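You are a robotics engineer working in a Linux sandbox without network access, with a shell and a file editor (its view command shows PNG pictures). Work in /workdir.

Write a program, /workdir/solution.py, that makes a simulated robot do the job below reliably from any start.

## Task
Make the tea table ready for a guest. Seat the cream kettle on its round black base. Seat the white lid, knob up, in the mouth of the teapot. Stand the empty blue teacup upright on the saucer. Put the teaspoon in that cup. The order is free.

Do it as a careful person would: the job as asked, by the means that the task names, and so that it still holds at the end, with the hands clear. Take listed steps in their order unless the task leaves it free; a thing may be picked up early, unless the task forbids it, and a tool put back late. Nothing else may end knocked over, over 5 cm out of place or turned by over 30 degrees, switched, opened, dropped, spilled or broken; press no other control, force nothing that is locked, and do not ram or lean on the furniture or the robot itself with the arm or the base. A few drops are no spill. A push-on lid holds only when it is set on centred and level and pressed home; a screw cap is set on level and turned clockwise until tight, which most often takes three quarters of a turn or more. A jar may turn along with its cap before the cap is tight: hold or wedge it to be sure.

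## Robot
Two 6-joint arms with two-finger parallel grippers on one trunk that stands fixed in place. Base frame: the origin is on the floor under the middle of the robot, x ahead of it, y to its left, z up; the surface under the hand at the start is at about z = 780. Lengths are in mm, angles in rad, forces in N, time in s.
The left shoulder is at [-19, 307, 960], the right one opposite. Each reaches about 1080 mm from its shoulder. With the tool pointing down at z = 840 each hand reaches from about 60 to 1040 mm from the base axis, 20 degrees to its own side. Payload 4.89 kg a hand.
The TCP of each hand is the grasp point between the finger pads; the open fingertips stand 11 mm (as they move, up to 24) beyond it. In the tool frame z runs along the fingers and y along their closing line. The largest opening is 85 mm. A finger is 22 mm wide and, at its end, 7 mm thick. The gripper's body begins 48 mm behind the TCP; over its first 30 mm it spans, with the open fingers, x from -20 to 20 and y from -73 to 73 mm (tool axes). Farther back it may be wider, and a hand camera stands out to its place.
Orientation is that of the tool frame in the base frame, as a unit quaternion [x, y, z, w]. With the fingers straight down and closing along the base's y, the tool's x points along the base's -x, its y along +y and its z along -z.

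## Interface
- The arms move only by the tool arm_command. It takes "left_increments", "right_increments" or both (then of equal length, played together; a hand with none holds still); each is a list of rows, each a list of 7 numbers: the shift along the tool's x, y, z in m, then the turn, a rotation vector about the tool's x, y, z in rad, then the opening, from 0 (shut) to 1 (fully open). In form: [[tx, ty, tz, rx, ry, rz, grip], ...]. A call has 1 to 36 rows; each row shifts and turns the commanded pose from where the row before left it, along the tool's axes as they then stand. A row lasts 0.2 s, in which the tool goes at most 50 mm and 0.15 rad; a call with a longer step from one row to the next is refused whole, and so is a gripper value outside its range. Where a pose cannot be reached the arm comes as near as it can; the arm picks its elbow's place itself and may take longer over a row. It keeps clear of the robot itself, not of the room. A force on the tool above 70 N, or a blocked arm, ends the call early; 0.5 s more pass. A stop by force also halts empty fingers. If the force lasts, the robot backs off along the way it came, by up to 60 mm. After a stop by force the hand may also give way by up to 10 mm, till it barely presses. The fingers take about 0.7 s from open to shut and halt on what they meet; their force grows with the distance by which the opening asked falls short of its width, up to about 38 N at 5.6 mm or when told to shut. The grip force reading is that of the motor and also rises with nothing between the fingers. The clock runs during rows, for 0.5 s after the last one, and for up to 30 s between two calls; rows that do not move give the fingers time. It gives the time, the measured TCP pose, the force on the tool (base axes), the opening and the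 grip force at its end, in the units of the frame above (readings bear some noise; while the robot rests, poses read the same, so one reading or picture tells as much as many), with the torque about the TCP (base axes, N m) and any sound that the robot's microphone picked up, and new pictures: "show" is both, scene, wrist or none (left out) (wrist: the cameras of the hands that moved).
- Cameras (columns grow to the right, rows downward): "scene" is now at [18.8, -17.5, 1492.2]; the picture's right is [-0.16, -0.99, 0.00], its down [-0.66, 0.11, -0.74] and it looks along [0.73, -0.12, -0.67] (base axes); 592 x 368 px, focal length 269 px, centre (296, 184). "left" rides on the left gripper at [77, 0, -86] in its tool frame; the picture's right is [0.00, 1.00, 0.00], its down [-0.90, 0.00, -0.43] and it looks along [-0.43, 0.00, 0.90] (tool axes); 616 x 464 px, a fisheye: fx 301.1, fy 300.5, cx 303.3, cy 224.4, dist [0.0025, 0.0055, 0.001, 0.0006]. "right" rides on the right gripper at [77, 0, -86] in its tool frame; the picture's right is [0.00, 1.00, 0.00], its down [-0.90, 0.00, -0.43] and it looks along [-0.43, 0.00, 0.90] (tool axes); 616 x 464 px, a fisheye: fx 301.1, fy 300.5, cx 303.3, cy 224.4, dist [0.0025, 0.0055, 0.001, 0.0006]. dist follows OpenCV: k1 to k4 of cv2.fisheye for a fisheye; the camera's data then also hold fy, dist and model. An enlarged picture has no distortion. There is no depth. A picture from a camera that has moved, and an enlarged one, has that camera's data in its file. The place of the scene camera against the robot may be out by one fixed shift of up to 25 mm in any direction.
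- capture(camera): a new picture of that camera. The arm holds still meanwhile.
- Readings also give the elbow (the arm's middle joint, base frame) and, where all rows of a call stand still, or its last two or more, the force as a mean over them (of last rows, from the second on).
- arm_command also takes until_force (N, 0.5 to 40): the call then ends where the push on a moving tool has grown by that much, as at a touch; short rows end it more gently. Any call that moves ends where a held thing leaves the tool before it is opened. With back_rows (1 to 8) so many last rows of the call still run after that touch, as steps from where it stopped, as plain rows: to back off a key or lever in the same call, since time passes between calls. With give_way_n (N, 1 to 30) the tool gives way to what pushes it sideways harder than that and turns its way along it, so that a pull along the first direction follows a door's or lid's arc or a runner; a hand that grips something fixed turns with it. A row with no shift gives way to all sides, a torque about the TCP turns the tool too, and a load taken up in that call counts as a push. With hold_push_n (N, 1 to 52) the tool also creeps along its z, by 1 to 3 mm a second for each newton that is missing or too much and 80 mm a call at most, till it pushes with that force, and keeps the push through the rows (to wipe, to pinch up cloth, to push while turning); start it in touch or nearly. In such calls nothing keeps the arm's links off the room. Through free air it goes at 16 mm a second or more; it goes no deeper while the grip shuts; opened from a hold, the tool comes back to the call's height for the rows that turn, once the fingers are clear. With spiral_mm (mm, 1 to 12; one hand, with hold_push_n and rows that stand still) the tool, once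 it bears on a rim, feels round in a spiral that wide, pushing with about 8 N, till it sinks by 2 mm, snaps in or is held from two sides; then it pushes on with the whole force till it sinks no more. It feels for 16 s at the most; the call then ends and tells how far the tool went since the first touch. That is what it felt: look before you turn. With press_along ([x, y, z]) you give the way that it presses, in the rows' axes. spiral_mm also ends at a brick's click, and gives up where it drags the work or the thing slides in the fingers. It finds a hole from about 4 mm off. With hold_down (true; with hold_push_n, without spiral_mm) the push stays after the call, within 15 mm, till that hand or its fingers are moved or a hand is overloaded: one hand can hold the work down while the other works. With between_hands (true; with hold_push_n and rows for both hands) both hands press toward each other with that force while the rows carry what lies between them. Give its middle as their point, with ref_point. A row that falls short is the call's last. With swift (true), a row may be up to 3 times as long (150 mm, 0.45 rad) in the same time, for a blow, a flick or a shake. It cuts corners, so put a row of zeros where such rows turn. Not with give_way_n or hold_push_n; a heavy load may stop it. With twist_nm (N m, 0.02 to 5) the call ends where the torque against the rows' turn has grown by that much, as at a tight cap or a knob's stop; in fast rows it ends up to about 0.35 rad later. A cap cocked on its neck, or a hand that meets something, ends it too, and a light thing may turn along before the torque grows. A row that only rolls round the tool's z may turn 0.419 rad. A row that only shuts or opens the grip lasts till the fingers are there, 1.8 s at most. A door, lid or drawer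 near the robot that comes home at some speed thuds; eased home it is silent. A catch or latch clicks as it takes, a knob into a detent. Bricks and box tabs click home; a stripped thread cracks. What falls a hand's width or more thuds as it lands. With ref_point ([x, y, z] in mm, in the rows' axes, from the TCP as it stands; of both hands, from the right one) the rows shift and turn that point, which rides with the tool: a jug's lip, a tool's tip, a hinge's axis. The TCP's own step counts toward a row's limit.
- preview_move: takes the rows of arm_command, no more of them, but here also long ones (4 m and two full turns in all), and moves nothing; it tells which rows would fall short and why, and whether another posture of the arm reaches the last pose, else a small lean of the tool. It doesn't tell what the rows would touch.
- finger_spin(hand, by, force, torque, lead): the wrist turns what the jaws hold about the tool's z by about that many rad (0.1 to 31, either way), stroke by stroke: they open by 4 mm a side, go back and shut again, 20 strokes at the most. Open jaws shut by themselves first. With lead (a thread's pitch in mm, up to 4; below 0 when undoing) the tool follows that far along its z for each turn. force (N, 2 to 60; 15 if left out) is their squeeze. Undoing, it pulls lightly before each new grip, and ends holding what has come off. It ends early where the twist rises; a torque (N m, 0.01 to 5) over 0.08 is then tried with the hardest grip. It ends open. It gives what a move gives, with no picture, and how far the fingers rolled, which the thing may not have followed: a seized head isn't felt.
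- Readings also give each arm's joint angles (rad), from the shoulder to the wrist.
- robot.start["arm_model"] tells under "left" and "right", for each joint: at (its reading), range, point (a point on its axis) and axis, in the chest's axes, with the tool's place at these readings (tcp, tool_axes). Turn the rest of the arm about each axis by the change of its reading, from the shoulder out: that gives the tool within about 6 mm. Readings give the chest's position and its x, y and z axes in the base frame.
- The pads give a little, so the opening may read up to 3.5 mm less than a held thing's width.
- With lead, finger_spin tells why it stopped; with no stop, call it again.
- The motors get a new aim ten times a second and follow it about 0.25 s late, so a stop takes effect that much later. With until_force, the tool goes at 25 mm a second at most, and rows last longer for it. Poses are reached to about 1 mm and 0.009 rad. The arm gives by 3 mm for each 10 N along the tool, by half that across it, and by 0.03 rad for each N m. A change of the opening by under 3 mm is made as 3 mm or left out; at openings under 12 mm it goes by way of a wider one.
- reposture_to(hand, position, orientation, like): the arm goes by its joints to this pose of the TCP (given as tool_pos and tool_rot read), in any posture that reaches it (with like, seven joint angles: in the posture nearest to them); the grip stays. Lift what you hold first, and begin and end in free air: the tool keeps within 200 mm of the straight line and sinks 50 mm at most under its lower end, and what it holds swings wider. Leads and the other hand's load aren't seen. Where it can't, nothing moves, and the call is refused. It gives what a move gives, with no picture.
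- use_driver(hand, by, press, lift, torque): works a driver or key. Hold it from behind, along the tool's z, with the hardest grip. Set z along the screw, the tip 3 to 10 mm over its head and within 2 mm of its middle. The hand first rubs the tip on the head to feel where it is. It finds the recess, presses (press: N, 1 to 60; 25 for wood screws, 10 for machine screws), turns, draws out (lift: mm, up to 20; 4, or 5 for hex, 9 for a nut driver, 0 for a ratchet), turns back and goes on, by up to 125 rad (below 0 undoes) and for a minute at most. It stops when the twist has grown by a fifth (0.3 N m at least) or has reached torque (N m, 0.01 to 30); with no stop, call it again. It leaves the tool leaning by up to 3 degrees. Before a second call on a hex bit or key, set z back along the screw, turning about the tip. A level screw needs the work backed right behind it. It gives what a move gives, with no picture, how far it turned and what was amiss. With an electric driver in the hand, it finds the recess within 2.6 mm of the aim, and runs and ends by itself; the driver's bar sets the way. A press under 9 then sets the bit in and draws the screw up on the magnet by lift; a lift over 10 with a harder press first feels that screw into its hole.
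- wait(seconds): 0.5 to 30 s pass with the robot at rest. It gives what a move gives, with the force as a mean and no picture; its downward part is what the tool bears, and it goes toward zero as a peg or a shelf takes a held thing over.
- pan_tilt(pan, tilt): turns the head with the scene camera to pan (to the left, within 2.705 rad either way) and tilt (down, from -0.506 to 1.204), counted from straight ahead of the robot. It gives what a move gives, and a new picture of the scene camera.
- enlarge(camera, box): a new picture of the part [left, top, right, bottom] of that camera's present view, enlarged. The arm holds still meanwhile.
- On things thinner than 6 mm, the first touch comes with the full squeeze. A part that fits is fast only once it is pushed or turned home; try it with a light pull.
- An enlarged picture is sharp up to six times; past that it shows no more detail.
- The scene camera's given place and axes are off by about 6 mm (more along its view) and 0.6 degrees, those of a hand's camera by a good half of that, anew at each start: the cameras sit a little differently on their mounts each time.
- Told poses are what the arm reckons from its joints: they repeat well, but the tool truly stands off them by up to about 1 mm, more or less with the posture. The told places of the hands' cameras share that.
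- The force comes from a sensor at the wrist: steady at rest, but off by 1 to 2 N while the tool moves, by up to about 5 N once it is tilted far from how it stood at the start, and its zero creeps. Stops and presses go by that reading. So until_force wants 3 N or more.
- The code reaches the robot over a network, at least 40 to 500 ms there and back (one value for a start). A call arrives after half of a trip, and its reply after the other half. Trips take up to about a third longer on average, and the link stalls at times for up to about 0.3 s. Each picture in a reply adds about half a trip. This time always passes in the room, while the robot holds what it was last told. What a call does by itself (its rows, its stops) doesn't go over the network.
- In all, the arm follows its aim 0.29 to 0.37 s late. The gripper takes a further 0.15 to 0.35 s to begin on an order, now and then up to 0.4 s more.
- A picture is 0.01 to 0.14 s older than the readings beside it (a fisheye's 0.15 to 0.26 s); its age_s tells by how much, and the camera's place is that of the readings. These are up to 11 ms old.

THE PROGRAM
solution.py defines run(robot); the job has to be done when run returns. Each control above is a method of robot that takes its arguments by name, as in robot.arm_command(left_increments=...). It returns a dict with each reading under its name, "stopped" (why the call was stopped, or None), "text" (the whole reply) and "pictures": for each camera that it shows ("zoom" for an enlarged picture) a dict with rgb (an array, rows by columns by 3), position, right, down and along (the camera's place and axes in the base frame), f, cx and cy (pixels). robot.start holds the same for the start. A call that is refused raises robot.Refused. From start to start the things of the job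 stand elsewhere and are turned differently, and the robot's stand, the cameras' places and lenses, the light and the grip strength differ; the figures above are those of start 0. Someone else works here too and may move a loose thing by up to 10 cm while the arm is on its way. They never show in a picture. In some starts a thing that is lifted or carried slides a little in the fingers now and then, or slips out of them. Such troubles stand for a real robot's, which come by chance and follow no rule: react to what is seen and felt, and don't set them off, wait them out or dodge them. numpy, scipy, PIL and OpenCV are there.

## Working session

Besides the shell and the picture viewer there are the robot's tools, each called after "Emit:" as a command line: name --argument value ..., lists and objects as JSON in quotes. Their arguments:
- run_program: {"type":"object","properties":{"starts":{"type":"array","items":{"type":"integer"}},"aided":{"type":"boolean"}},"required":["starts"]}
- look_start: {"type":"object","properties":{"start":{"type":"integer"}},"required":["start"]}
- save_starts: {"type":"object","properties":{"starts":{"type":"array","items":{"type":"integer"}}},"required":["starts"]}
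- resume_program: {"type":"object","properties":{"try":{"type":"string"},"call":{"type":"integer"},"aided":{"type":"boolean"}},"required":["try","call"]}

Start 0 reads:
time_s: 0.0
left_tool_pos: [473.1, -33.6, 1161.2]
left_tool_rot: [0.0, 1.0, 0.0, 0.0]
left_contact_force: [0.0, 0.0, 0.0]
left_torque: [0.0, 0.0, 0.0]
left_width: 85.1
left_finger_force: 0.1
left_joint angles: [0.613, 0.257, 0.0, 1.232, 1.489, 1.571, 0.611]
left_elbow: [144.3, 352.1, 1371.0]
right_tool_pos: [480.8, -524.6, 1202.0]
right_tool_rot: [0.001, 1.0, 0.0, 0.0]
right_contact_force: [0.0, 0.0, 0.0]
right_torque: [0.0, 0.0, 0.0]
right_width: 85.1
right_finger_force: 0.1
right_joint angles: [-0.559, -0.175, 0.0, 1.578, 1.403, 1.571, -0.557]
right_elbow: [1.1, -374.9, 1377.9]
chest position: [-0.2, -0.1, 959.9]
chest axes: [[1.0, 0.0, 0.0], [0.0, 1.0, 0.0], [0.0, 0.0, 1.0]]
head pan, tilt: [-0.166, 0.737]
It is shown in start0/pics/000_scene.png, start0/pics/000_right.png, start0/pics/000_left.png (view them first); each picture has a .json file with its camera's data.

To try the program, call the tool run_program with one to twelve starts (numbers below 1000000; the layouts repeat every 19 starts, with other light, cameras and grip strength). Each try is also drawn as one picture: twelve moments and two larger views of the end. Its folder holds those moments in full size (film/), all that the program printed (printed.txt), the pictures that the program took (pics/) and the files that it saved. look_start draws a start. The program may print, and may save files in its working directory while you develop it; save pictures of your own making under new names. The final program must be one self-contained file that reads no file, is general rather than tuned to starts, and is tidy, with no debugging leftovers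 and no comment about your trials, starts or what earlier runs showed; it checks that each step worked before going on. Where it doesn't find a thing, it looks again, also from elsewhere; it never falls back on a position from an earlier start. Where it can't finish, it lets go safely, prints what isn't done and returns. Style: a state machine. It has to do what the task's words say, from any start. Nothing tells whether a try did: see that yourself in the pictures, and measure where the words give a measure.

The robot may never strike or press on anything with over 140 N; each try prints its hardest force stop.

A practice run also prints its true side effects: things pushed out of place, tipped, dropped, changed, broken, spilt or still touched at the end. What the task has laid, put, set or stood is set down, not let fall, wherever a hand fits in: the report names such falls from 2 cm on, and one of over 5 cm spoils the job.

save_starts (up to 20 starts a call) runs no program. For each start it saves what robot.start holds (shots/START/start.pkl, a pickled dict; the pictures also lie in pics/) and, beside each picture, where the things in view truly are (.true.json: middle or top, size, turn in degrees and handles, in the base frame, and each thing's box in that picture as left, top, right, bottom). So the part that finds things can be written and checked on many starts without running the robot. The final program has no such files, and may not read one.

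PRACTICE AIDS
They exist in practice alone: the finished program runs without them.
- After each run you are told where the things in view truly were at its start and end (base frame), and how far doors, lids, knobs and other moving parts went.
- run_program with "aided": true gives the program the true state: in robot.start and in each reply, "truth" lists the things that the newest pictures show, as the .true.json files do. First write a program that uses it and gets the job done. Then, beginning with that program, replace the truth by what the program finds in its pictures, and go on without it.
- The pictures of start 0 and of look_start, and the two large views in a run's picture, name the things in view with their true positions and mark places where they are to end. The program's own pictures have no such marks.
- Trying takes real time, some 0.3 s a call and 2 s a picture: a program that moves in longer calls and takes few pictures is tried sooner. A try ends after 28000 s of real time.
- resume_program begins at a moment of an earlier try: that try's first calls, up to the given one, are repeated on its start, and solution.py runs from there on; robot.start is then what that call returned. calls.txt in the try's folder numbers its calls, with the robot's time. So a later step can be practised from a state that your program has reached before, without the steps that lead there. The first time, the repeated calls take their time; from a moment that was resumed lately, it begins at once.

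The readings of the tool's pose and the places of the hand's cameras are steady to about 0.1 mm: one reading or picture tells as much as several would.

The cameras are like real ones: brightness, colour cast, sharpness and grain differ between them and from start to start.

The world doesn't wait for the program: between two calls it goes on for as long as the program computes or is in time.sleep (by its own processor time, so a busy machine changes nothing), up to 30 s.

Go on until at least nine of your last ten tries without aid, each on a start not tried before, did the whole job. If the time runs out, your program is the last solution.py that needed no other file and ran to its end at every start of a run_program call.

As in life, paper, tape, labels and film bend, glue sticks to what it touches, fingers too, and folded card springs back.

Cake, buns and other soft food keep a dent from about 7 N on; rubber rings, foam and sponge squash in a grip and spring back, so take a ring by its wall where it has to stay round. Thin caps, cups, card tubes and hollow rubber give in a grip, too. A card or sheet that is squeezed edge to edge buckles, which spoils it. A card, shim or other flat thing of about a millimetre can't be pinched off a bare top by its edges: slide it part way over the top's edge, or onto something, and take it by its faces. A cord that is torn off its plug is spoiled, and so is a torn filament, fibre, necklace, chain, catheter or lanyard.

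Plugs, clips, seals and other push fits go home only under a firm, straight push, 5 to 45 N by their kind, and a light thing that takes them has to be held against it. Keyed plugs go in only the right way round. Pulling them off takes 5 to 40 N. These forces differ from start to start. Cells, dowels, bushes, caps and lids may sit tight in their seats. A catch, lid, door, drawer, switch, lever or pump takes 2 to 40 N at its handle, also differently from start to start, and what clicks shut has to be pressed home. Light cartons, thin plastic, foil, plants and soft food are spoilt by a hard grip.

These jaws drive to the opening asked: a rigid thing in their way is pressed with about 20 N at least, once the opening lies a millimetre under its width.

```bash
cd /workdir; ls -laR . | head -50; cat start0/pics/*.json; nproc; free -g; python3 -c "import cv2, scipy, numpy, sys; print(cv2.__version__, scipy.__version__, numpy.__version__, sys.version)"
```

```text
.:
total 16
drwxr-xr-x  4 agent agent 4096 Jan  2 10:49 .
drwxr-xr-x 22 root  root  4096 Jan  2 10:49 ..
drwxr-xr-x  2 agent agent 4096 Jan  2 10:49 pics
drwxr-xr-x  3 agent agent 4096 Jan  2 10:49 start0

./pics:
total 8
drwxr-xr-x 2 agent agent 4096 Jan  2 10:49 .
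drwxr-xr-x 4 agent agent 4096 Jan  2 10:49 ..

./start0:
total 12
drwxr-xr-x 3 agent agent 4096 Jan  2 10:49 .
drwxr-xr-x 4 agent agent 4096 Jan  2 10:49 ..
drwxr-xr-x 2 agent agent 4096 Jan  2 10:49 pics

./start0/pics:
total 1224
drwxr-xr-x 2 agent agent   4096 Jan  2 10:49 .
drwxr-xr-x 3 agent agent   4096 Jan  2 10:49 ..
-rw-r--r-- 1 agent agent    268 Jan  1  1970 000_left.json
-rw-r--r-- 1 agent agent 429290 Jan  1  1970 000_left.png
-rw-r--r-- 1 agent agent    266 Jan  1  1970 000_right.json
-rw-r--r-- 1 agent agent 441318 Jan  1  1970 000_right.png
-rw-r--r-- 1 agent agent    196 Jan  1  1970 000_scene.json
-rw-r--r-- 1 agent agent 357119 Jan  1  1970 000_scene.png
{"position": [396.2, -33.2, 1246.9], "right": [0.0011, 1.0, 0.0004], "down": [0.9018, -0.0012, 0.4323], "along": [0.4323, -0.0001, -0.9018], "f": 301.1, "cx": 303.3, "cy": 224.4, "fy": 300.5, "dist": [0.0025, 0.0055, 0.001, 0.0006], "model": "fisheye", "age_s": 0.215}{"position": [403.4, -525.4, 1287.1], "right": [0.002, 1.0, 0.0013], "down": [0.9018, -0.0024, 0.4323], "along": [0.4323, 0.0003, -0.9018], "f": 301.1, "cx": 303.3, "cy": 224.4, "fy": 300.5, "dist": [0.0025, 0.0055, 0.001, 0.0006], "model": "fisheye", "age_s": 0.17}{"position": [18.8, -17.5, 1492.2], "right": [-0.1646, -0.9864, 0.0], "down": [-0.6632, 0.1107, -0.7402], "along": [0.7301, -0.1219, -0.6724], "f": 269.0, "cx": 296.0, "cy": 184.0, "age_s": 0.091}2
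               total        used        free      shared  buff/cache   available
Mem:               3           0           3           0           0           3
Swap:              0           0           0
4.12.0 1.16.1 2.3.5 3.13.15 (main, Aug  5 2026, 12:25:43) [GCC 15.3.0]
```

View /workdir/start0/pics/000_scene.png

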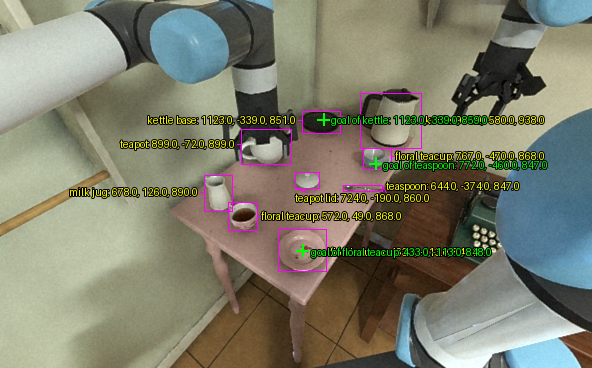

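View /workdir/start0/pics/000_right.png

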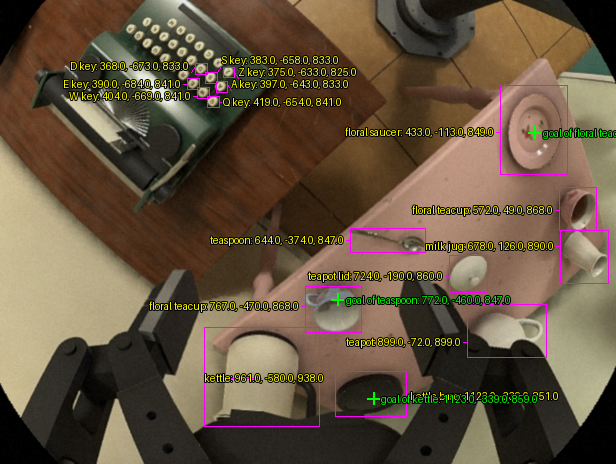

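View /workdir/start0/pics/000_left.png

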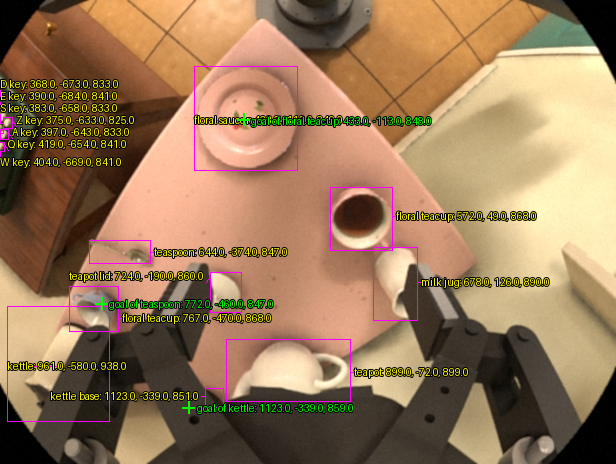

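Emit:
save_starts --starts '[0,1,2,3,4,5,6,7,8,9,10,11,12,13,14,15,16,17,18]'

```text
shots/0: start.pkl, pics/000_scene.true.json, pics/000_right.true.json, pics/000_left.true.json
shots/1: start.pkl, pics/000_scene.true.json, pics/000_right.true.json, pics/000_left.true.json
shots/2: start.pkl, pics/000_scene.true.json, pics/000_right.true.json, pics/000_left.true.json
shots/3: start.pkl, pics/000_scene.true.json, pics/000_right.true.json, pics/000_left.true.json
shots/4: start.pkl, pics/000_scene.true.json, pics/000_right.true.json, pics/000_left.true.json
shots/5: start.pkl, pics/000_scene.true.json, pics/000_right.true.json, pics/000_left.true.json
shots/6: start.pkl, pics/000_scene.true.json, pics/000_right.true.json, pics/000_left.true.json
shots/7: start.pkl, pics/000_scene.true.json, pics/000_right.true.json, pics/000_left.true.json
shots/8: start.pkl, pics/000_scene.true.json, pics/000_right.true.json, pics/000_left.true.json
shots/9: start.pkl, pics/000_scene.true.json, pics/000_right.true.json, pics/000_left.true.json
shots/10: start.pkl, pics/000_scene.true.json, pics/000_right.true.json, pics/000_left.true.json
shots/11: start.pkl, pics/000_scene.true.json, pics/000_right.true.json, pics/000_left.true.json
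shots/12: start.pkl, pics/000_scene.true.json, pics/000_right.true.json, pics/000_left.true.json
shots/13: start.pkl, pics/000_scene.true.json, pics/000_right.true.json, pics/000_left.true.json
shots/14: start.pkl, pics/000_scene.true.json, pics/000_right.true.json, pics/000_left.true.json
shots/15: start.pkl, pics/000_scene.true.json, pics/000_right.true.json, pics/000_left.true.json
shots/16: start.pkl, pics/000_scene.true.json, pics/000_right.true.json, pics/000_left.true.json
shots/17: start.pkl, pics/000_scene.true.json, pics/000_right.true.json, pics/000_left.true.json
shots/18: start.pkl, pics/000_scene.true.json, pics/000_right.true.json, pics/000_left.true.json
```

```bash
cd /workdir; ls -R shots/0; cat shots/0/pics/000_scene.true.json; echo; python3 -c "
import pickle
s=pickle.load(open('shots/0/start.pkl','rb'))
for k,v in s.items():
    if k=='pictures':
        for c,p in v.items():
            print(c,{a:(b if a!='rgb' else b.shape) for a,b in p.items()})
    else: print(k,':',v)
"
```

```text
shots/0:
pics
start.pkl

shots/0/pics:
000_left.json
000_left.png
000_left.true.json
000_right.json
000_right.png
000_right.true.json
000_scene.json
000_scene.png
000_scene.true.json
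{"time_s": 0.0, "things": [{"name": "kettle", "centre": [961.0, -580.0, 938.0], "size": [219.0, 156.0, 196.0], "yaw": 59.0, "tilt": 0, "foot_top_z": [840.0, 1036.0], "handles": [[1010.0, -500.0, 953.0]], "box": [360, 93, 421, 148]}, {"name": "kettle base", "centre": [1123.0, -339.0, 851.0], "size": [179.0, 179.0, 23.0], "yaw": -91.0, "tilt": 0, "foot_top_z": [840.0, 863.0], "box": [302, 111, 340, 133]}, {"name": "teapot lid", "centre": [724.0, -190.0, 860.0], "size": [86.0, 86.0, 40.0], "yaw": 145.0, "tilt": 0, "foot_top_z": [840.0, 880.0], "handles": [[724.0, -190.0, 876.0]], "box": [295, 172, 319, 188]}, {"name": "teapot", "centre": [899.0, -72.0, 899.0], "size": [253.0, 140.0, 119.0], "yaw": 112.0, "tilt": 0, "foot_top_z": [840.0, 959.0], "handles": [[853.0, 40.0, 908.0]], "box": [241, 129, 291, 164]}, {"name": "floral teacup", "centre": [767.0, -470.0, 868.0], "size": [108.0, 80.0, 56.0], "yaw": -118.0, "tilt": 0, "foot_top_z": [840.0, 896.0], "handles": [[744.0, -514.0, 876.0]], "box": [363, 148, 391, 169]}, {"name": "floral saucer", "centre": [433.0, -113.0, 849.0], "size": [136.0, 136.0, 19.0], "yaw": -110.0, "tilt": 0, "foot_top_z": [840.0, 859.0], "box": [278, 229, 326, 271]}, {"name": "teaspoon", "centre": [644.0, -374.0, 847.0], "size": [140.0, 29.0, 14.0], "yaw": 79.0, "tilt": 0, "foot_top_z": [840.0, 854.0], "handles": [[641.0, -393.0, 847.0]], "box": [343, 185, 382, 191]}, {"name": "floral teacup", "centre": [572.0, 49.0, 868.0], "size": [108.0, 80.0, 56.0], "yaw": 45.0, "tilt": 0, "foot_top_z": [840.0, 896.0], "handles": [[607.0, 83.0, 876.0]], "box": [228, 202, 257, 230]}, {"name": "milk jug", "centre": [678.0, 126.0, 890.0], "size": [95.0, 72.0, 101.0], "yaw": 45.0, "tilt": 0, "foot_top_z": [840.0, 941.0], "handles": [[707.0, 156.0, 903.0]], "box": [204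, 175, 232, 211]}, {"name": "Q key", "centre": [419.0, -654.0, 841.0], "handles": [[419.0, -654.0, 846.0]], "moves": "slides", "axis": [0.0, 0.0, -1.0], "now": -0.0, "shut_open": [0.0, 6.0]}, {"name": "W key", "centre": [404.0, -669.0, 841.0], "handles": [[404.0, -669.0, 846.0]], "moves": "slides", "axis": [0.0, 0.0, -1.0], "now": -0.0, "shut_open": [0.0, 6.0]}, {"name": "A key", "centre": [397.0, -643.0, 833.0], "handles": [[397.0, -643.0, 838.0]], "moves": "slides", "axis": [0.0, 0.0, -1.0], "now": -0.0, "shut_open": [0.0, 6.0]}, {"name": "S key", "centre": [383.0, -658.0, 833.0], "handles": [[383.0, -658.0, 838.0]], "moves": "slides", "axis": [0.0, 0.0, -1.0], "now": -0.0, "shut_open": [0.0, 6.0]}, {"name": "E key", "centre": [390.0, -684.0, 841.0], "handles": [[390.0, -684.0, 846.0]], "moves": "slides", "axis": [0.0, 0.0, -1.0], "now": -0.0, "shut_open": [0.0, 6.0]}, {"name": "Z key", "centre": [375.0, -633.0, 825.0], "handles": [[375.0, -633.0, 830.0]], "moves": "slides", "axis": [0.0, 0.0, -1.0], "now": -0.0, "shut_open": [0.0, 6.0]}, {"name": "D key", "centre": [368.0, -673.0, 833.0], "handles": [[368.0, -673.0, 838.0]], "moves": "slides", "axis": [0.0, 0.0, -1.0], "now": -0.0, "shut_open": [0.0, 6.0]}]}
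stopped : None
text : time_s: 0.0
left_tool_pos: [473.1, -33.6, 1161.2]
left_tool_rot: [0.0, 1.0, 0.0, 0.0]
left_contact_force: [0.0, 0.0, 0.0]
left_torque: [0.0, 0.0, 0.0]
left_width: 85.1
left_finger_force: 0.1
left_joint angles: [0.613, 0.257, 0.0, 1.232, 1.489, 1.571, 0.611]
left_elbow: [144.3, 352.1, 1371.0]
right_tool_pos: [480.8, -524.6, 1202.0]
right_tool_rot: [0.001, 1.0, 0.0, 0.0]
right_contact_force: [0.0, 0.0, 0.0]
right_torque: [0.0, 0.0, 0.0]
right_width: 85.1
right_finger_force: 0.1
right_joint angles: [-0.559, -0.175, 0.0, 1.578, 1.403, 1.571, -0.557]
right_elbow: [1.1, -374.9, 1377.9]
chest position: [-0.2, -0.1, 959.9]
chest axes: [[1.0, 0.0, 0.0], [0.0, 1.0, 0.0], [0.0, 0.0, 1.0]]
head pan, tilt: [-0.166, 0.737]
time_s : 0.0
left_tool_pos : [473.1, -33.6, 1161.2]
left_tool_rot : [0.0, 1.0, 0.0, 0.0]
left_contact_force : [0.0, 0.0, 0.0]
left_torque : [0.0, 0.0, 0.0]
left_width : 85.1
left_finger_force : 0.1
left_joint angles : [0.613, 0.257, 0.0, 1.232, 1.489, 1.571, 0.611]
left_elbow : [144.3, 352.1, 1371.0]
right_tool_pos : [480.8, -524.6, 1202.0]
right_tool_rot : [0.001, 1.0, 0.0, 0.0]
right_contact_force : [0.0, 0.0, 0.0]
right_torque : [0.0, 0.0, 0.0]
right_width : 85.1
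right_finger_force : 0.1
right_joint angles : [-0.559, -0.175, 0.0, 1.578, 1.403, 1.571, -0.557]
right_elbow : [1.1, -374.9, 1377.9]
chest position : [-0.2, -0.1, 959.9]
chest axes : [[1.0, 0.0, 0.0], [0.0, 1.0, 0.0], [0.0, 0.0, 1.0]]
head pan, tilt : [-0.166, 0.737]
scene {'position': array([  18.8,  -17.5, 1492.2]), 'right': array([-0.1646, -0.9864,  0.    ]), 'down': array([-0.6632,  0.1107, -0.7402]), 'along': array([ 0.7301, -0.1219, -0.6724]), 'f': 269.0, 'cx': 296.0, 'cy': 184.0, 'age_s': 0.091, 'rgb': (368, 592, 3)}
right {'position': array([ 403.4, -525.4, 1287.1]), 'right': array([0.002 , 1.    , 0.0013]), 'down': array([ 0.9018, -0.0024,  0.4323]), 'along': array([ 4.323e-01,  3.000e-04, -9.018e-01]), 'f': 301.1, 'cx': 303.3, 'cy': 224.4, 'fy': 300.5, 'dist': array([0.0025, 0.0055, 0.001 , 0.0006]), 'model': 'fisheye', 'age_s': 0.17, 'rgb': (464, 616, 3)}
left {'position': array([ 396.2,  -33.2, 1246.9]), 'right': array([1.1e-03, 1.0e+00, 4.0e-04]), 'down': array([ 0.9018, -0.0012,  0.4323]), 'along': array([ 4.323e-01, -1.000e-04, -9.018e-01]), 'f': 301.1, 'cx': 303.3, 'cy': 224.4, 'fy': 300.5, 'dist': array([0.0025, 0.0055, 0.001 , 0.0006]), 'model': 'fisheye', 'age_s': 0.215, 'rgb': (464, 616, 3)}
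arm_model : {'left': {'at': [0.61191, 0.25656, 0.0, 1.23203, 1.48929, 1.57097, 0.61156], 'range': [[-2.96706, 2.96706], [-1.65806, 1.95477], [0.0, 0.0], [0.03491, 2.86234], [-1.15192, 4.76475], [-2.96706, 2.96706], [-3.05433, 3.05433]], 'point': [[60.0, 420.0, 0.0], [-19.3, 307.0, 0.0], [-19.3, 307.0, 0.0], [144.3, 352.3, 411.1], [464.1, 127.9, 443.2], [391.1, 23.9, 443.2], [473.0, -33.5, 343.3]], 'axis': [[0.0, 0.0, -1.0], [0.5744, 0.8186, 0.0], [0.0, 0.0, 0.0], [0.5744, 0.8186, 0.0], [-0.5744, -0.8186, 0.0], [0.8186, -0.5744, 0.0005], [-0.0005, 0.0002, 1.0]], 'slides': [False, False, False, False, False, False, False], 'tcp': [473.1, -33.6, 201.2], 'tool_axes': [[-1.0, 0.0003, -0.0005], [0.0003, 1.0, -0.0002], [0.0005, -0.0002, -1.0]]}, 'right': {'at': [-0.55851, -0.17523, 0.0, 1.57795, 1.4029, 1.56992, -0.55728], 'range': [[-2.96706, 2.96706], [-1.65806, 1.95477], [0.0, 0.0], [0.03491, 2.86234], [-1.15192, 4.76475], [-2.96706, 2.96706], [-3.05433, 3.05433]], 'point': [[60.0, -420.0, 0.0], [133.1, -303.0, 0.0], [133.1, -303.0, 0.0], [0.9, -374.8, 418.5], [328.6, -579.6, 484.0], [395.9, -471.9, 484.0], [480.8, -524.9, 384.1]], 'axis': [[0.0, 0.0, 1.0], [0.53, 0.848, 0.0], [0.0, 0.0, 0.0], [0.53, 0.848, 0.0], [-0.53, -0.848, 0.0], [-0.848, 0.53, -0.0001], [0.0005, 0.0006, -1.0]], 'slides': [False, False, False, False, False, False, False], 'tcp': [480.8, -524.8, 242.0], 'tool_axes': [[-1.0, 0.0013, -0.0005], [0.0013, 1.0, 0.0006], [0.0005, 0.0006, -1.0]]}}
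```

```bash
cd /workdir; cat > tools_truth.py <<'E'
import json,pickle,glob,numpy as np
def truth(i):
    T={}
    out=[]
    for c in ['scene','left','right']:
        for t in json.load(open(f'shots/{i}/pics/000_{c}.true.json'))['things']:
            k=(t['name'],tuple(t['centre']))
            if k not in T:
                T[k]=t; out.append(t)
    return out
if __name__=='__main__':
  for i in range(19):
    s=pickle.load(open(f'shots/{i}/start.pkl','rb'))
    print('---',i,s['left_tool_pos'],s['right_tool_pos'],s['head pan, tilt'],s['pictures']['scene']['position'], s['chest position'])
    for t in truth(i):
        if 'key' in t['name']: continue
        print('  ',t['name'],t['centre'],t.get('size'),t.get('yaw'),t.get('foot_top_z'),t.get('handles'))
E
python3 tools_truth.py
python3 - <<'E'
import pickle,numpy as np,cv2
for j,rng in enumerate([range(0,6),range(6,12),range(12,19)]):
    ims=[pickle.load(open(f'/workdir/shots/{i}/start.pkl','rb'))['pictures']['scene']['rgb'] for i in rng]
    while len(ims)%3: ims.append(np.zeros_like(ims[0]))
    m=np.vstack([np.hstack(ims[k:k+3]) for k in range(0,len(ims),3)])
    cv2.imwrite(f'/tmp/m{j}.png',m[...,::-1])
E
```

```text
--- 0 [473.1, -33.6, 1161.2] [480.8, -524.6, 1202.0] [-0.166, 0.737] [  18.8  -17.5 1492.2] [-0.2, -0.1, 959.9]
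   kettle [961.0, -580.0, 938.0] [219.0, 156.0, 196.0] 59.0 [840.0, 1036.0] [[1010.0, -500.0, 953.0]]
   kettle base [1123.0, -339.0, 851.0] [179.0, 179.0, 23.0] -91.0 [840.0, 863.0] None
   teapot lid [724.0, -190.0, 860.0] [86.0, 86.0, 40.0] 145.0 [840.0, 880.0] [[724.0, -190.0, 876.0]]
   teapot [899.0, -72.0, 899.0] [253.0, 140.0, 119.0] 112.0 [840.0, 959.0] [[853.0, 40.0, 908.0]]
   floral teacup [767.0, -470.0, 868.0] [108.0, 80.0, 56.0] -118.0 [840.0, 896.0] [[744.0, -514.0, 876.0]]
   floral saucer [433.0, -113.0, 849.0] [136.0, 136.0, 19.0] -110.0 [840.0, 859.0] None
   teaspoon [644.0, -374.0, 847.0] [140.0, 29.0, 14.0] 79.0 [840.0, 854.0] [[641.0, -393.0, 847.0]]
   floral teacup [572.0, 49.0, 868.0] [108.0, 80.0, 56.0] 45.0 [840.0, 896.0] [[607.0, 83.0, 876.0]]
   milk jug [678.0, 126.0, 890.0] [95.0, 72.0, 101.0] 45.0 [840.0, 941.0] [[707.0, 156.0, 903.0]]
--- 1 [473.7, -22.8, 1122.0] [439.9, -440.2, 1132.5] [-0.195, 0.86] [   9.9  -19.  1479.7] [0.1, 0.1, 960.0]
   kettle [935.0, -606.0, 938.0] [219.0, 156.0, 196.0] -115.0 [840.0, 1036.0] [[894.0, -691.0, 953.0]]
   kettle base [1021.0, -284.0, 851.0] [179.0, 179.0, 23.0] -164.0 [840.0, 863.0] None
   teapot lid [802.0, -395.0, 860.0] [86.0, 86.0, 40.0] 116.0 [840.0, 880.0] [[802.0, -395.0, 876.0]]
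   teapot [780.0, 26.0, 899.0] [253.0, 140.0, 119.0] -60.0 [840.0, 959.0] [[842.0, -79.0, 908.0]]
   floral teacup [663.0, -334.0, 868.0] [108.0, 80.0, 56.0] -46.0 [840.0, 896.0] [[697.0, -369.0, 876.0]]
   floral saucer [467.0, -166.0, 849.0] [136.0, 136.0, 19.0] 104.0 [840.0, 859.0] None
   teaspoon [723.0, -207.0, 847.0] [140.0, 29.0, 14.0] 131.0 [840.0, 854.0] [[735.0, -221.0, 847.0]]
   floral teacup [510.0, 73.0, 868.0] [108.0, 80.0, 56.0] 45.0 [840.0, 896.0] [[544.0, 107.0, 876.0]]
   milk jug [615.0, 150.0, 890.0] [95.0, 72.0, 101.0] 45.0 [840.0, 941.0] [[645.0, 180.0, 903.0]]
--- 2 [387.5, 18.8, 1190.2] [536.0, -503.9, 1153.0] [-0.119, 0.705] [  21.4  -12.9 1495.7] [-0.0, 0.1, 959.9]
   kettle [913.0, -587.0, 938.0] [219.0, 156.0, 196.0] 45.0 [840.0, 1036.0] [[979.0, -521.0, 953.0]]
   kettle base [1085.0, -294.0, 851.0] [179.0, 179.0, 23.0] 27.0 [840.0, 863.0] None
   teapot lid [853.0, -427.0, 860.0] [86.0, 86.0, 40.0] -159.0 [840.0, 880.0] [[853.0, -427.0, 876.0]]
   teapot [927.0, -116.0, 899.0] [253.0, 140.0, 119.0] -144.0 [840.0, 959.0] [[829.0, -187.0, 908.0]]
   floral teacup [667.0, -358.0, 868.0] [108.0, 80.0, 56.0] -136.0 [840.0, 896.0] [[632.0, -392.0, 876.0]]
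   floral saucer [547.0, -185.0, 849.0] [136.0, 136.0, 19.0] 49.0 [840.0, 859.0] None
   teaspoon [735.0, -284.0, 847.0] [140.0, 29.0, 14.0] 146.0 [840.0, 854.0] [[752.0, -295.0, 847.0]]
   floral teacup [520.0, -3.0, 868.0] [108.0, 80.0, 56.0] 45.0 [840.0, 896.0] [[555.0, 32.0, 876.0]]
   kettle lid [893.0, -607.0, 1039.0] None None None [[882.0, -619.0, 1062.0]]
   milk jug [626.0, 74.0, 890.0] [95.0, 72.0, 101.0] 45.0 [840.0, 941.0] [[656.0, 104.0, 903.0]]
--- 3 [474.1, 10.8, 1141.5] [444.4, -458.4, 1152.8] [-0.122, 0.644] [  24.8  -13.5 1502.5] [-0.1, 0.1, 960.0]
   kettle [889.0, -516.0, 938.0] [219.0, 156.0, 196.0] -156.0 [840.0, 1036.0] [[803.0, -554.0, 953.0]]
   kettle base [1137.0, -368.0, 851.0] [179.0, 179.0, 23.0] 53.0 [840.0, 863.0] None
   teapot lid [809.0, -267.0, 860.0] [86.0, 86.0, 40.0] -120.0 [840.0, 880.0] [[809.0, -267.0, 876.0]]
   teapot [956.0, -156.0, 899.0] [253.0, 140.0, 119.0] 154.0 [840.0, 959.0] [[847.0, -103.0, 908.0]]
   floral teacup [675.0, -346.0, 868.0] [108.0, 80.0, 56.0] 26.0 [840.0, 896.0] [[719.0, -325.0, 876.0]]
   floral saucer [530.0, -233.0, 849.0] [136.0, 136.0, 19.0] 78.0 [840.0, 859.0] None
   teaspoon [706.0, -86.0, 847.0] [140.0, 29.0, 14.0] -33.0 [840.0, 854.0] [[689.0, -76.0, 847.0]]
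   floral teacup [582.0, 59.0, 868.0] [108.0, 80.0, 56.0] 45.0 [840.0, 896.0] [[617.0, 93.0, 876.0]]
   milk jug [688.0, 136.0, 890.0] [95.0, 72.0, 101.0] 45.0 [840.0, 941.0] [[717.0, 166.0, 903.0]]
--- 4 [386.6, 42.6, 1205.7] [486.8, -450.7, 1163.1] [-0.037, 0.819] [  14.8   -3.8 1483.8] [-0.3, 0.0, 960.0]
   kettle [978.0, -524.0, 938.0] [219.0, 156.0, 196.0] -158.0 [840.0, 1036.0] [[891.0, -559.0, 953.0]]
   kettle base [1076.0, -267.0, 851.0] [179.0, 179.0, 23.0] -147.0 [840.0, 863.0] None
   teapot lid [735.0, -238.0, 860.0] [86.0, 86.0, 40.0] 130.0 [840.0, 880.0] [[735.0, -238.0, 876.0]]
   teapot [806.0, -12.0, 899.0] [253.0, 140.0, 119.0] -90.0 [840.0, 959.0] [[807.0, -133.0, 908.0]]
   floral teacup [665.0, -390.0, 868.0] [108.0, 80.0, 56.0] -11.0 [840.0, 896.0] [[713.0, -399.0, 876.0]]
   floral saucer [567.0, -182.0, 849.0] [136.0, 136.0, 19.0] -172.0 [840.0, 859.0] None
   teaspoon [843.0, -371.0, 847.0] [140.0, 29.0, 14.0] -26.0 [840.0, 854.0] [[825.0, -362.0, 847.0]]
   floral teacup [611.0, 88.0, 868.0] [108.0, 80.0, 56.0] 45.0 [840.0, 896.0] [[646.0, 123.0, 876.0]]
--- 5 [471.9, 47.9, 1182.6] [550.9, -440.2, 1115.1] [-0.119, 0.698] [  21.9  -12.8 1496.5] [-0.1, -0.0, 960.1]
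   kettle [895.0, -533.0, 938.0] [219.0, 156.0, 196.0] -99.0 [840.0, 1036.0] [[881.0, -626.0, 953.0]]
   kettle base [1136.0, -400.0, 851.0] [179.0, 179.0, 23.0] -148.0 [840.0, 863.0] None
   teapot lid [948.0, -186.0, 860.0] [86.0, 86.0, 40.0] -174.0 [840.0, 880.0] [[948.0, -186.0, 876.0]]
   teapot [817.0, 23.0, 899.0] [253.0, 140.0, 119.0] 120.0 [840.0, 959.0] [[757.0, 128.0, 908.0]]
   floral teacup [626.0, -336.0, 868.0] [108.0, 80.0, 56.0] -142.0 [840.0, 896.0] [[588.0, -367.0, 876.0]]
   floral saucer [608.0, -74.0, 849.0] [136.0, 136.0, 19.0] -51.0 [840.0, 859.0] None
   teaspoon [710.0, -187.0, 847.0] [140.0, 29.0, 14.0] 45.0 [840.0, 854.0] [[696.0, -201.0, 847.0]]
   floral teacup [534.0, 48.0, 868.0] [108.0, 80.0, 56.0] 45.0 [840.0, 896.0] [[569.0, 83.0, 876.0]]
   milk jug [640.0, 125.0, 890.0] [95.0, 72.0, 101.0] 45.0 [840.0, 941.0] [[670.0, 155.0, 903.0]]
   kettle lid [899.0, -506.0, 1039.0] None None None [[901.0, -490.0, 1062.0]]
   kettle switch [796.0, -543.0, 862.0] None None None [[791.0, -545.0, 866.0]]
--- 6 [469.7, 67.4, 1123.6] [492.9, -382.6, 1202.4] [-0.288, 0.747] [  15.4  -30.  1491.3] [-0.1, -0.1, 959.9]
   kettle [816.0, -501.0, 938.0] [219.0, 156.0, 196.0] -132.0 [840.0, 1036.0] [[753.0, -571.0, 953.0]]
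   kettle base [1055.0, -253.0, 851.0] [179.0, 179.0, 23.0] 18.0 [840.0, 863.0] None
   teapot lid [766.0, -326.0, 860.0] [86.0, 86.0, 40.0] 80.0 [840.0, 880.0] [[766.0, -326.0, 876.0]]
   teapot [798.0, 29.0, 899.0] [253.0, 140.0, 119.0] 161.0 [840.0, 959.0] [[684.0, 68.0, 908.0]]
   floral teacup [644.0, -288.0, 868.0] [108.0, 80.0, 56.0] 45.0 [840.0, 896.0] [[679.0, -253.0, 876.0]]
   floral saucer [474.0, -175.0, 849.0] [136.0, 136.0, 19.0] -174.0 [840.0, 859.0] None
   teaspoon [699.0, -176.0, 847.0] [140.0, 29.0, 14.0] 45.0 [840.0, 854.0] [[686.0, -190.0, 847.0]]
   floral teacup [524.0, 59.0, 868.0] [108.0, 80.0, 56.0] 45.0 [840.0, 896.0] [[559.0, 93.0, 876.0]]
   milk jug [630.0, 136.0, 890.0] [95.0, 72.0, 101.0] 45.0 [840.0, 941.0] [[659.0, 166.0, 903.0]]
   kettle lid [835.0, -480.0, 1039.0] None None None [[845.0, -468.0, 1062.0]]
   kettle switch [728.0, -454.0, 862.0] None None None [[723.0, -453.0, 866.0]]
--- 7 [484.0, 588.6, 1170.9] [474.0, -20.2, 1177.8] [0.297, 0.773] [  13.4   30.5 1488.5] [-0.1, 0.0, 959.9]
   kettle [1046.0, 268.0, 938.0] [219.0, 156.0, 196.0] -167.0 [840.0, 1036.0] [[955.0, 248.0, 953.0]]
   kettle base [1062.0, 598.0, 851.0] [179.0, 179.0, 23.0] -105.0 [840.0, 863.0] None
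   teapot lid [832.0, 318.0, 860.0] [86.0, 86.0, 40.0] -104.0 [840.0, 880.0] [[832.0, 318.0, 876.0]]
   teapot [854.0, 601.0, 899.0] [253.0, 140.0, 119.0] -95.0 [840.0, 959.0] [[845.0, 480.0, 908.0]]
   floral teacup [691.0, 237.0, 868.0] [108.0, 80.0, 56.0] 115.0 [840.0, 896.0] [[670.0, 281.0, 876.0]]
   floral saucer [447.0, 269.0, 849.0] [136.0, 136.0, 19.0] 63.0 [840.0, 859.0] None
   teaspoon [618.0, 443.0, 847.0] [140.0, 29.0, 14.0] -180.0 [840.0, 854.0] [[637.0, 443.0, 847.0]]
   milk jug [328.0, 591.0, 890.0] [95.0, 72.0, 101.0] 90.0 [840.0, 941.0] [[328.0, 634.0, 903.0]]
   floral teacup [308.0, 462.0, 868.0] [108.0, 80.0, 56.0] 90.0 [840.0, 896.0] [[308.0, 511.0, 876.0]]
--- 8 [387.5, 2.8, 1181.8] [501.8, -483.0, 1142.0] [-0.192, 0.545] [  28.2  -22.2 1513.8] [0.1, -0.2, 960.0]
   kettle [876.0, -549.0, 938.0] [219.0, 156.0, 196.0] 59.0 [840.0, 1036.0] [[924.0, -469.0, 953.0]]
   kettle base [1090.0, -304.0, 851.0] [179.0, 179.0, 23.0] -177.0 [840.0, 863.0] None
   teapot lid [830.0, -233.0, 860.0] [86.0, 86.0, 40.0] 164.0 [840.0, 880.0] [[830.0, -233.0, 876.0]]
   teapot [923.0, -67.0, 899.0] [253.0, 140.0, 119.0] -45.0 [840.0, 959.0] [[1008.0, -153.0, 908.0]]
   floral teacup [621.0, -338.0, 868.0] [108.0, 80.0, 56.0] -77.0 [840.0, 896.0] [[632.0, -386.0, 876.0]]
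   floral saucer [653.0, -65.0, 849.0] [136.0, 136.0, 19.0] -124.0 [840.0, 859.0] None
   teaspoon [795.0, -138.0, 847.0] [140.0, 29.0, 14.0] 45.0 [840.0, 854.0] [[782.0, -152.0, 847.0]]
   kettle lid [861.0, -572.0, 1039.0] None None None [[853.0, -587.0, 1062.0]]
--- 9 [384.6, 52.0, 1208.8] [459.1, -403.6, 1205.0] [-0.328, 0.866] [   6.2  -31.4 1479.2] [0.1, -0.2, 960.0]
   kettle [873.0, -472.0, 938.0] [219.0, 156.0, 196.0] 43.0 [840.0, 1036.0] [[942.0, -407.0, 953.0]]
   kettle base [1100.0, -289.0, 851.0] [179.0, 179.0, 23.0] -45.0 [840.0, 863.0] None
   teapot lid [885.0, -235.0, 860.0] [86.0, 86.0, 40.0] 137.0 [840.0, 880.0] [[885.0, -235.0, 876.0]]
   teapot [938.0, -63.0, 899.0] [253.0, 140.0, 119.0] 129.0 [840.0, 959.0] [[861.0, 30.0, 908.0]]
   floral teacup [599.0, -263.0, 868.0] [108.0, 80.0, 56.0] -40.0 [840.0, 896.0] [[637.0, -294.0, 876.0]]
   floral saucer [427.0, -115.0, 849.0] [136.0, 136.0, 19.0] 85.0 [840.0, 859.0] None
   teaspoon [715.0, -173.0, 847.0] [140.0, 29.0, 14.0] -145.0 [840.0, 854.0] [[731.0, -162.0, 847.0]]
   floral teacup [612.0, 89.0, 868.0] [108.0, 80.0, 56.0] 45.0 [840.0, 896.0] [[647.0, 124.0, 876.0]]
   kettle lid [853.0, -490.0, 1039.0] None None None [[841.0, -502.0, 1062.0]]
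--- 10 [473.2, 31.7, 1124.9] [477.8, -544.8, 1213.1] [-0.211, 0.654] [  22.7  -23.3 1501.4] [-0.0, -0.0, 959.9]
   kettle [905.0, -604.0, 938.0] [219.0, 156.0, 196.0] 131.0 [840.0, 1036.0] [[844.0, -532.0, 953.0]]
   kettle base [1061.0, -280.0, 851.0] [179.0, 179.0, 23.0] -147.0 [840.0, 863.0] None
   teapot lid [778.0, -422.0, 860.0] [86.0, 86.0, 40.0] 110.0 [840.0, 880.0] [[778.0, -422.0, 876.0]]
   teapot [885.0, -85.0, 899.0] [253.0, 140.0, 119.0] -171.0 [840.0, 959.0] [[766.0, -104.0, 908.0]]
   floral teacup [648.0, -360.0, 868.0] [108.0, 80.0, 56.0] -44.0 [840.0, 896.0] [[683.0, -394.0, 876.0]]
   floral saucer [529.0, -204.0, 849.0] [136.0, 136.0, 19.0] 111.0 [840.0, 859.0] None
   teaspoon [704.0, -181.0, 847.0] [140.0, 29.0, 14.0] -35.0 [840.0, 854.0] [[688.0, -170.0, 847.0]]
   floral teacup [511.0, -12.0, 868.0] [108.0, 80.0, 56.0] 45.0 [840.0, 896.0] [[546.0, 23.0, 876.0]]
   milk jug [617.0, 65.0, 890.0] [95.0, 72.0, 101.0] 45.0 [840.0, 941.0] [[647.0, 95.0, 903.0]]
--- 11 [381.0, 70.1, 1208.1] [450.2, -413.2, 1139.0] [-0.171, 0.705] [  20.6  -18.5 1495.8] [0.0, -0.0, 960.0]
   kettle [983.0, -530.0, 938.0] [219.0, 156.0, 196.0] 168.0 [840.0, 1036.0] [[891.0, -511.0, 953.0]]
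   kettle base [1138.0, -337.0, 851.0] [179.0, 179.0, 23.0] 51.0 [840.0, 863.0] None
   teapot lid [901.0, -277.0, 860.0] [86.0, 86.0, 40.0] 13.0 [840.0, 880.0] [[901.0, -277.0, 876.0]]
   teapot [930.0, -61.0, 899.0] [253.0, 140.0, 119.0] -45.0 [840.0, 959.0] [[1016.0, -146.0, 908.0]]
   floral teacup [752.0, -329.0, 868.0] [108.0, 80.0, 56.0] 8.0 [840.0, 896.0] [[801.0, -322.0, 876.0]]
   floral saucer [489.0, -47.0, 849.0] [136.0, 136.0, 19.0] 67.0 [840.0, 859.0] None
   teaspoon [820.0, -139.0, 847.0] [140.0, 29.0, 14.0] 167.0 [840.0, 854.0] [[838.0, -144.0, 847.0]]
--- 12 [388.0, 5.6, 1208.9] [490.0, -465.7, 1206.8] [-0.182, 0.829] [  12.5  -18.  1482.8] [-0.1, -0.1, 959.9]
   kettle [904.0, -596.0, 938.0] [219.0, 156.0, 196.0] 45.0 [840.0, 1036.0] [[970.0, -530.0, 953.0]]
   kettle base [1018.0, -351.0, 851.0] [179.0, 179.0, 23.0] 117.0 [840.0, 863.0] None
   teapot lid [776.0, -509.0, 860.0] [86.0, 86.0, 40.0] 144.0 [840.0, 880.0] [[776.0, -509.0, 876.0]]
   teapot [889.0, -37.0, 899.0] [253.0, 140.0, 119.0] 129.0 [840.0, 959.0] [[813.0, 58.0, 908.0]]
   floral teacup [598.0, -346.0, 868.0] [108.0, 80.0, 56.0] -54.0 [840.0, 896.0] [[627.0, -386.0, 876.0]]
   floral saucer [486.0, -202.0, 849.0] [136.0, 136.0, 19.0] 122.0 [840.0, 859.0] None
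   teaspoon [834.0, -237.0, 847.0] [140.0, 29.0, 14.0] -133.0 [840.0, 854.0] [[847.0, -223.0, 847.0]]
   floral teacup [511.0, -12.0, 868.0] [108.0, 80.0, 56.0] 45.0 [840.0, 896.0] [[546.0, 23.0, 876.0]]
   milk jug [617.0, 65.0, 890.0] [95.0, 72.0, 101.0] 45.0 [840.0, 941.0] [[647.0, 95.0, 903.0]]
--- 13 [472.3, 43.5, 1146.8] [545.9, -574.5, 1170.9] [-0.234, 0.721] [  18.4  -24.8 1494.1] [0.1, -0.1, 960.1]
   kettle [937.0, -563.0, 938.0] [219.0, 156.0, 196.0] -178.0 [840.0, 1036.0] [[844.0, -565.0, 953.0]]
   kettle base [1101.0, -316.0, 851.0] [179.0, 179.0, 23.0] 111.0 [840.0, 863.0] None
   teapot lid [789.0, -417.0, 860.0] [86.0, 86.0, 40.0] 119.0 [840.0, 880.0] [[789.0, -417.0, 876.0]]
   teapot [900.0, -52.0, 899.0] [253.0, 140.0, 119.0] 130.0 [840.0, 959.0] [[822.0, 41.0, 908.0]]
   floral teacup [629.0, -351.0, 868.0] [108.0, 80.0, 56.0] -63.0 [840.0, 896.0] [[652.0, -395.0, 876.0]]
   floral saucer [519.0, -154.0, 849.0] [136.0, 136.0, 19.0] -12.0 [840.0, 859.0] None
   teaspoon [862.0, -222.0, 847.0] [140.0, 29.0, 14.0] -12.0 [840.0, 854.0] [[843.0, -217.0, 847.0]]
   floral teacup [568.0, 45.0, 868.0] [108.0, 80.0, 56.0] 45.0 [840.0, 896.0] [[603.0, 80.0, 876.0]]
   milk jug [674.0, 122.0, 890.0] [95.0, 72.0, 101.0] 45.0 [840.0, 941.0] [[704.0, 152.0, 903.0]]
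   typing card [420.0, -816.0, 902.0] None None None None
--- 14 [469.5, 66.8, 1119.4] [446.8, -436.2, 1145.6] [-0.145, 0.794] [  15.4  -14.7 1486.2] [0.1, 0.0, 960.0]
   kettle [908.0, -547.0, 938.0] [219.0, 156.0, 196.0] -37.0 [840.0, 1036.0] [[983.0, -603.0, 953.0]]
   kettle base [1123.0, -328.0, 851.0] [179.0, 179.0, 23.0] -27.0 [840.0, 863.0] None
   teapot lid [846.0, -312.0, 860.0] [86.0, 86.0, 40.0] 99.0 [840.0, 880.0] [[846.0, -312.0, 876.0]]
   teapot [907.0, -84.0, 899.0] [253.0, 140.0, 119.0] -45.0 [840.0, 959.0] [[992.0, -169.0, 908.0]]
   floral teacup [652.0, -262.0, 868.0] [108.0, 80.0, 56.0] -46.0 [840.0, 896.0] [[687.0, -298.0, 876.0]]
   floral saucer [513.0, -66.0, 849.0] [136.0, 136.0, 19.0] -110.0 [840.0, 859.0] None
   teaspoon [722.0, 20.0, 847.0] [140.0, 29.0, 14.0] 21.0 [840.0, 854.0] [[704.0, 13.0, 847.0]]
   floral teacup [604.0, 80.0, 868.0] [108.0, 80.0, 56.0] 45.0 [840.0, 896.0] [[639.0, 115.0, 876.0]]
   milk jug [710.0, 158.0, 890.0] [95.0, 72.0, 101.0] 45.0 [840.0, 941.0] [[739.0, 188.0, 903.0]]
--- 15 [470.0, 57.0, 1125.4] [506.1, -452.7, 1156.0] [-0.356, 0.756] [  12.4  -36.7 1490.2] [-0.0, 0.1, 960.0]
   kettle [905.0, -558.0, 938.0] [219.0, 156.0, 196.0] -70.0 [840.0, 1036.0] [[936.0, -646.0, 953.0]]
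   kettle base [1090.0, -280.0, 851.0] [179.0, 179.0, 23.0] -48.0 [840.0, 863.0] None
   teapot lid [780.0, -394.0, 860.0] [86.0, 86.0, 40.0] -144.0 [840.0, 880.0] [[780.0, -394.0, 876.0]]
   teapot [917.0, -39.0, 899.0] [253.0, 140.0, 119.0] -41.0 [840.0, 959.0] [[1007.0, -118.0, 908.0]]
   floral teacup [678.0, -317.0, 868.0] [108.0, 80.0, 56.0] 57.0 [840.0, 896.0] [[705.0, -276.0, 876.0]]
   floral saucer [419.0, -85.0, 849.0] [136.0, 136.0, 19.0] -107.0 [840.0, 859.0] None
   teaspoon [643.0, -194.0, 847.0] [140.0, 29.0, 14.0] -142.0 [840.0, 854.0] [[659.0, -182.0, 847.0]]
   floral teacup [599.0, 75.0, 868.0] [108.0, 80.0, 56.0] 45.0 [840.0, 896.0] [[634.0, 110.0, 876.0]]
   milk jug [705.0, 153.0, 890.0] [95.0, 72.0, 101.0] 45.0 [840.0, 941.0] [[734.0, 183.0, 903.0]]
--- 16 [383.2, 58.1, 1208.7] [451.2, -409.8, 1172.5] [-0.15, 0.759] [  17.7  -15.7 1490. ] [-0.1, 0.0, 960.1]
   kettle [861.0, -500.0, 938.0] [219.0, 156.0, 196.0] -35.0 [840.0, 1036.0] [[937.0, -554.0, 953.0]]
   kettle base [1115.0, -274.0, 851.0] [179.0, 179.0, 23.0] 110.0 [840.0, 863.0] None
   teapot lid [800.0, -233.0, 860.0] [86.0, 86.0, 40.0] -22.0 [840.0, 880.0] [[800.0, -233.0, 876.0]]
   teapot [806.0, -6.0, 899.0] [253.0, 140.0, 119.0] -54.0 [840.0, 959.0] [[876.0, -105.0, 908.0]]
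   floral teacup [595.0, -298.0, 868.0] [108.0, 80.0, 56.0] 94.0 [840.0, 896.0] [[592.0, -249.0, 876.0]]
   floral saucer [602.0, -74.0, 849.0] [136.0, 136.0, 19.0] 136.0 [840.0, 859.0] None
   teaspoon [701.0, -178.0, 847.0] [140.0, 29.0, 14.0] 45.0 [840.0, 854.0] [[688.0, -192.0, 847.0]]
   floral teacup [526.0, 56.0, 868.0] [108.0, 80.0, 56.0] 45.0 [840.0, 896.0] [[561.0, 91.0, 876.0]]
   milk jug [632.0, 134.0, 890.0] [95.0, 72.0, 101.0] 45.0 [840.0, 941.0] [[662.0, 164.0, 903.0]]
   kettle lid [838.0, -483.0, 1039.0] None None None [[824.0, -474.0, 1062.0]]
--- 17 [473.3, 22.1, 1111.7] [482.5, -391.0, 1195.5] [-0.278, 0.677] [  19.6  -30.1 1498.6] [0.1, 0.1, 959.8]
   kettle [972.0, -550.0, 938.0] [219.0, 156.0, 196.0] 43.0 [840.0, 1036.0] [[1041.0, -487.0, 953.0]]
   kettle base [1117.0, -294.0, 851.0] [179.0, 179.0, 23.0] -127.0 [840.0, 863.0] None
   teapot lid [906.0, -243.0, 860.0] [86.0, 86.0, 40.0] -12.0 [840.0, 880.0] [[906.0, -243.0, 876.0]]
   teapot [961.0, -83.0, 899.0] [253.0, 140.0, 119.0] 135.0 [840.0, 959.0] [[875.0, 2.0, 908.0]]
   floral teacup [650.0, -339.0, 868.0] [108.0, 80.0, 56.0] -149.0 [840.0, 896.0] [[608.0, -364.0, 876.0]]
   floral saucer [548.0, -203.0, 849.0] [136.0, 136.0, 19.0] -56.0 [840.0, 859.0] None
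   teaspoon [672.0, -39.0, 847.0] [140.0, 29.0, 14.0] 127.0 [840.0, 854.0] [[684.0, -55.0, 847.0]]
   floral teacup [603.0, 80.0, 868.0] [108.0, 80.0, 56.0] 45.0 [840.0, 896.0] [[638.0, 114.0, 876.0]]
   milk jug [709.0, 157.0, 890.0] [95.0, 72.0, 101.0] 45.0 [840.0, 941.0] [[739.0, 187.0, 903.0]]
--- 18 [470.4, 57.7, 1147.6] [429.8, -446.0, 1184.7] [-0.398, 0.778] [   9.5  -40.2 1487.9] [0.0, 0.0, 960.0]
   kettle [889.0, -574.0, 938.0] [219.0, 156.0, 196.0] 156.0 [840.0, 1036.0] [[804.0, -535.0, 953.0]]
   kettle base [1044.0, -338.0, 851.0] [179.0, 179.0, 23.0] -166.0 [840.0, 863.0] None
   teapot lid [839.0, -218.0, 860.0] [86.0, 86.0, 40.0] 64.0 [840.0, 880.0] [[839.0, -218.0, 876.0]]
   teapot [885.0, -8.0, 899.0] [253.0, 140.0, 119.0] 137.0 [840.0, 959.0] [[797.0, 75.0, 908.0]]
   floral teacup [796.0, -386.0, 868.0] [108.0, 80.0, 56.0] 136.0 [840.0, 896.0] [[761.0, -352.0, 876.0]]
   floral saucer [503.0, -83.0, 849.0] [136.0, 136.0, 19.0] 57.0 [840.0, 859.0] None
   teaspoon [771.0, -163.0, 847.0] [140.0, 29.0, 14.0] 45.0 [840.0, 854.0] [[757.0, -176.0, 847.0]]
   floral teacup [595.0, 72.0, 868.0] [108.0, 80.0, 56.0] 45.0 [840.0, 896.0] [[630.0, 107.0, 876.0]]
   milk jug [701.0, 149.0, 890.0] [95.0, 72.0, 101.0] 45.0 [840.0, 941.0] [[731.0, 179.0, 903.0]]
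```

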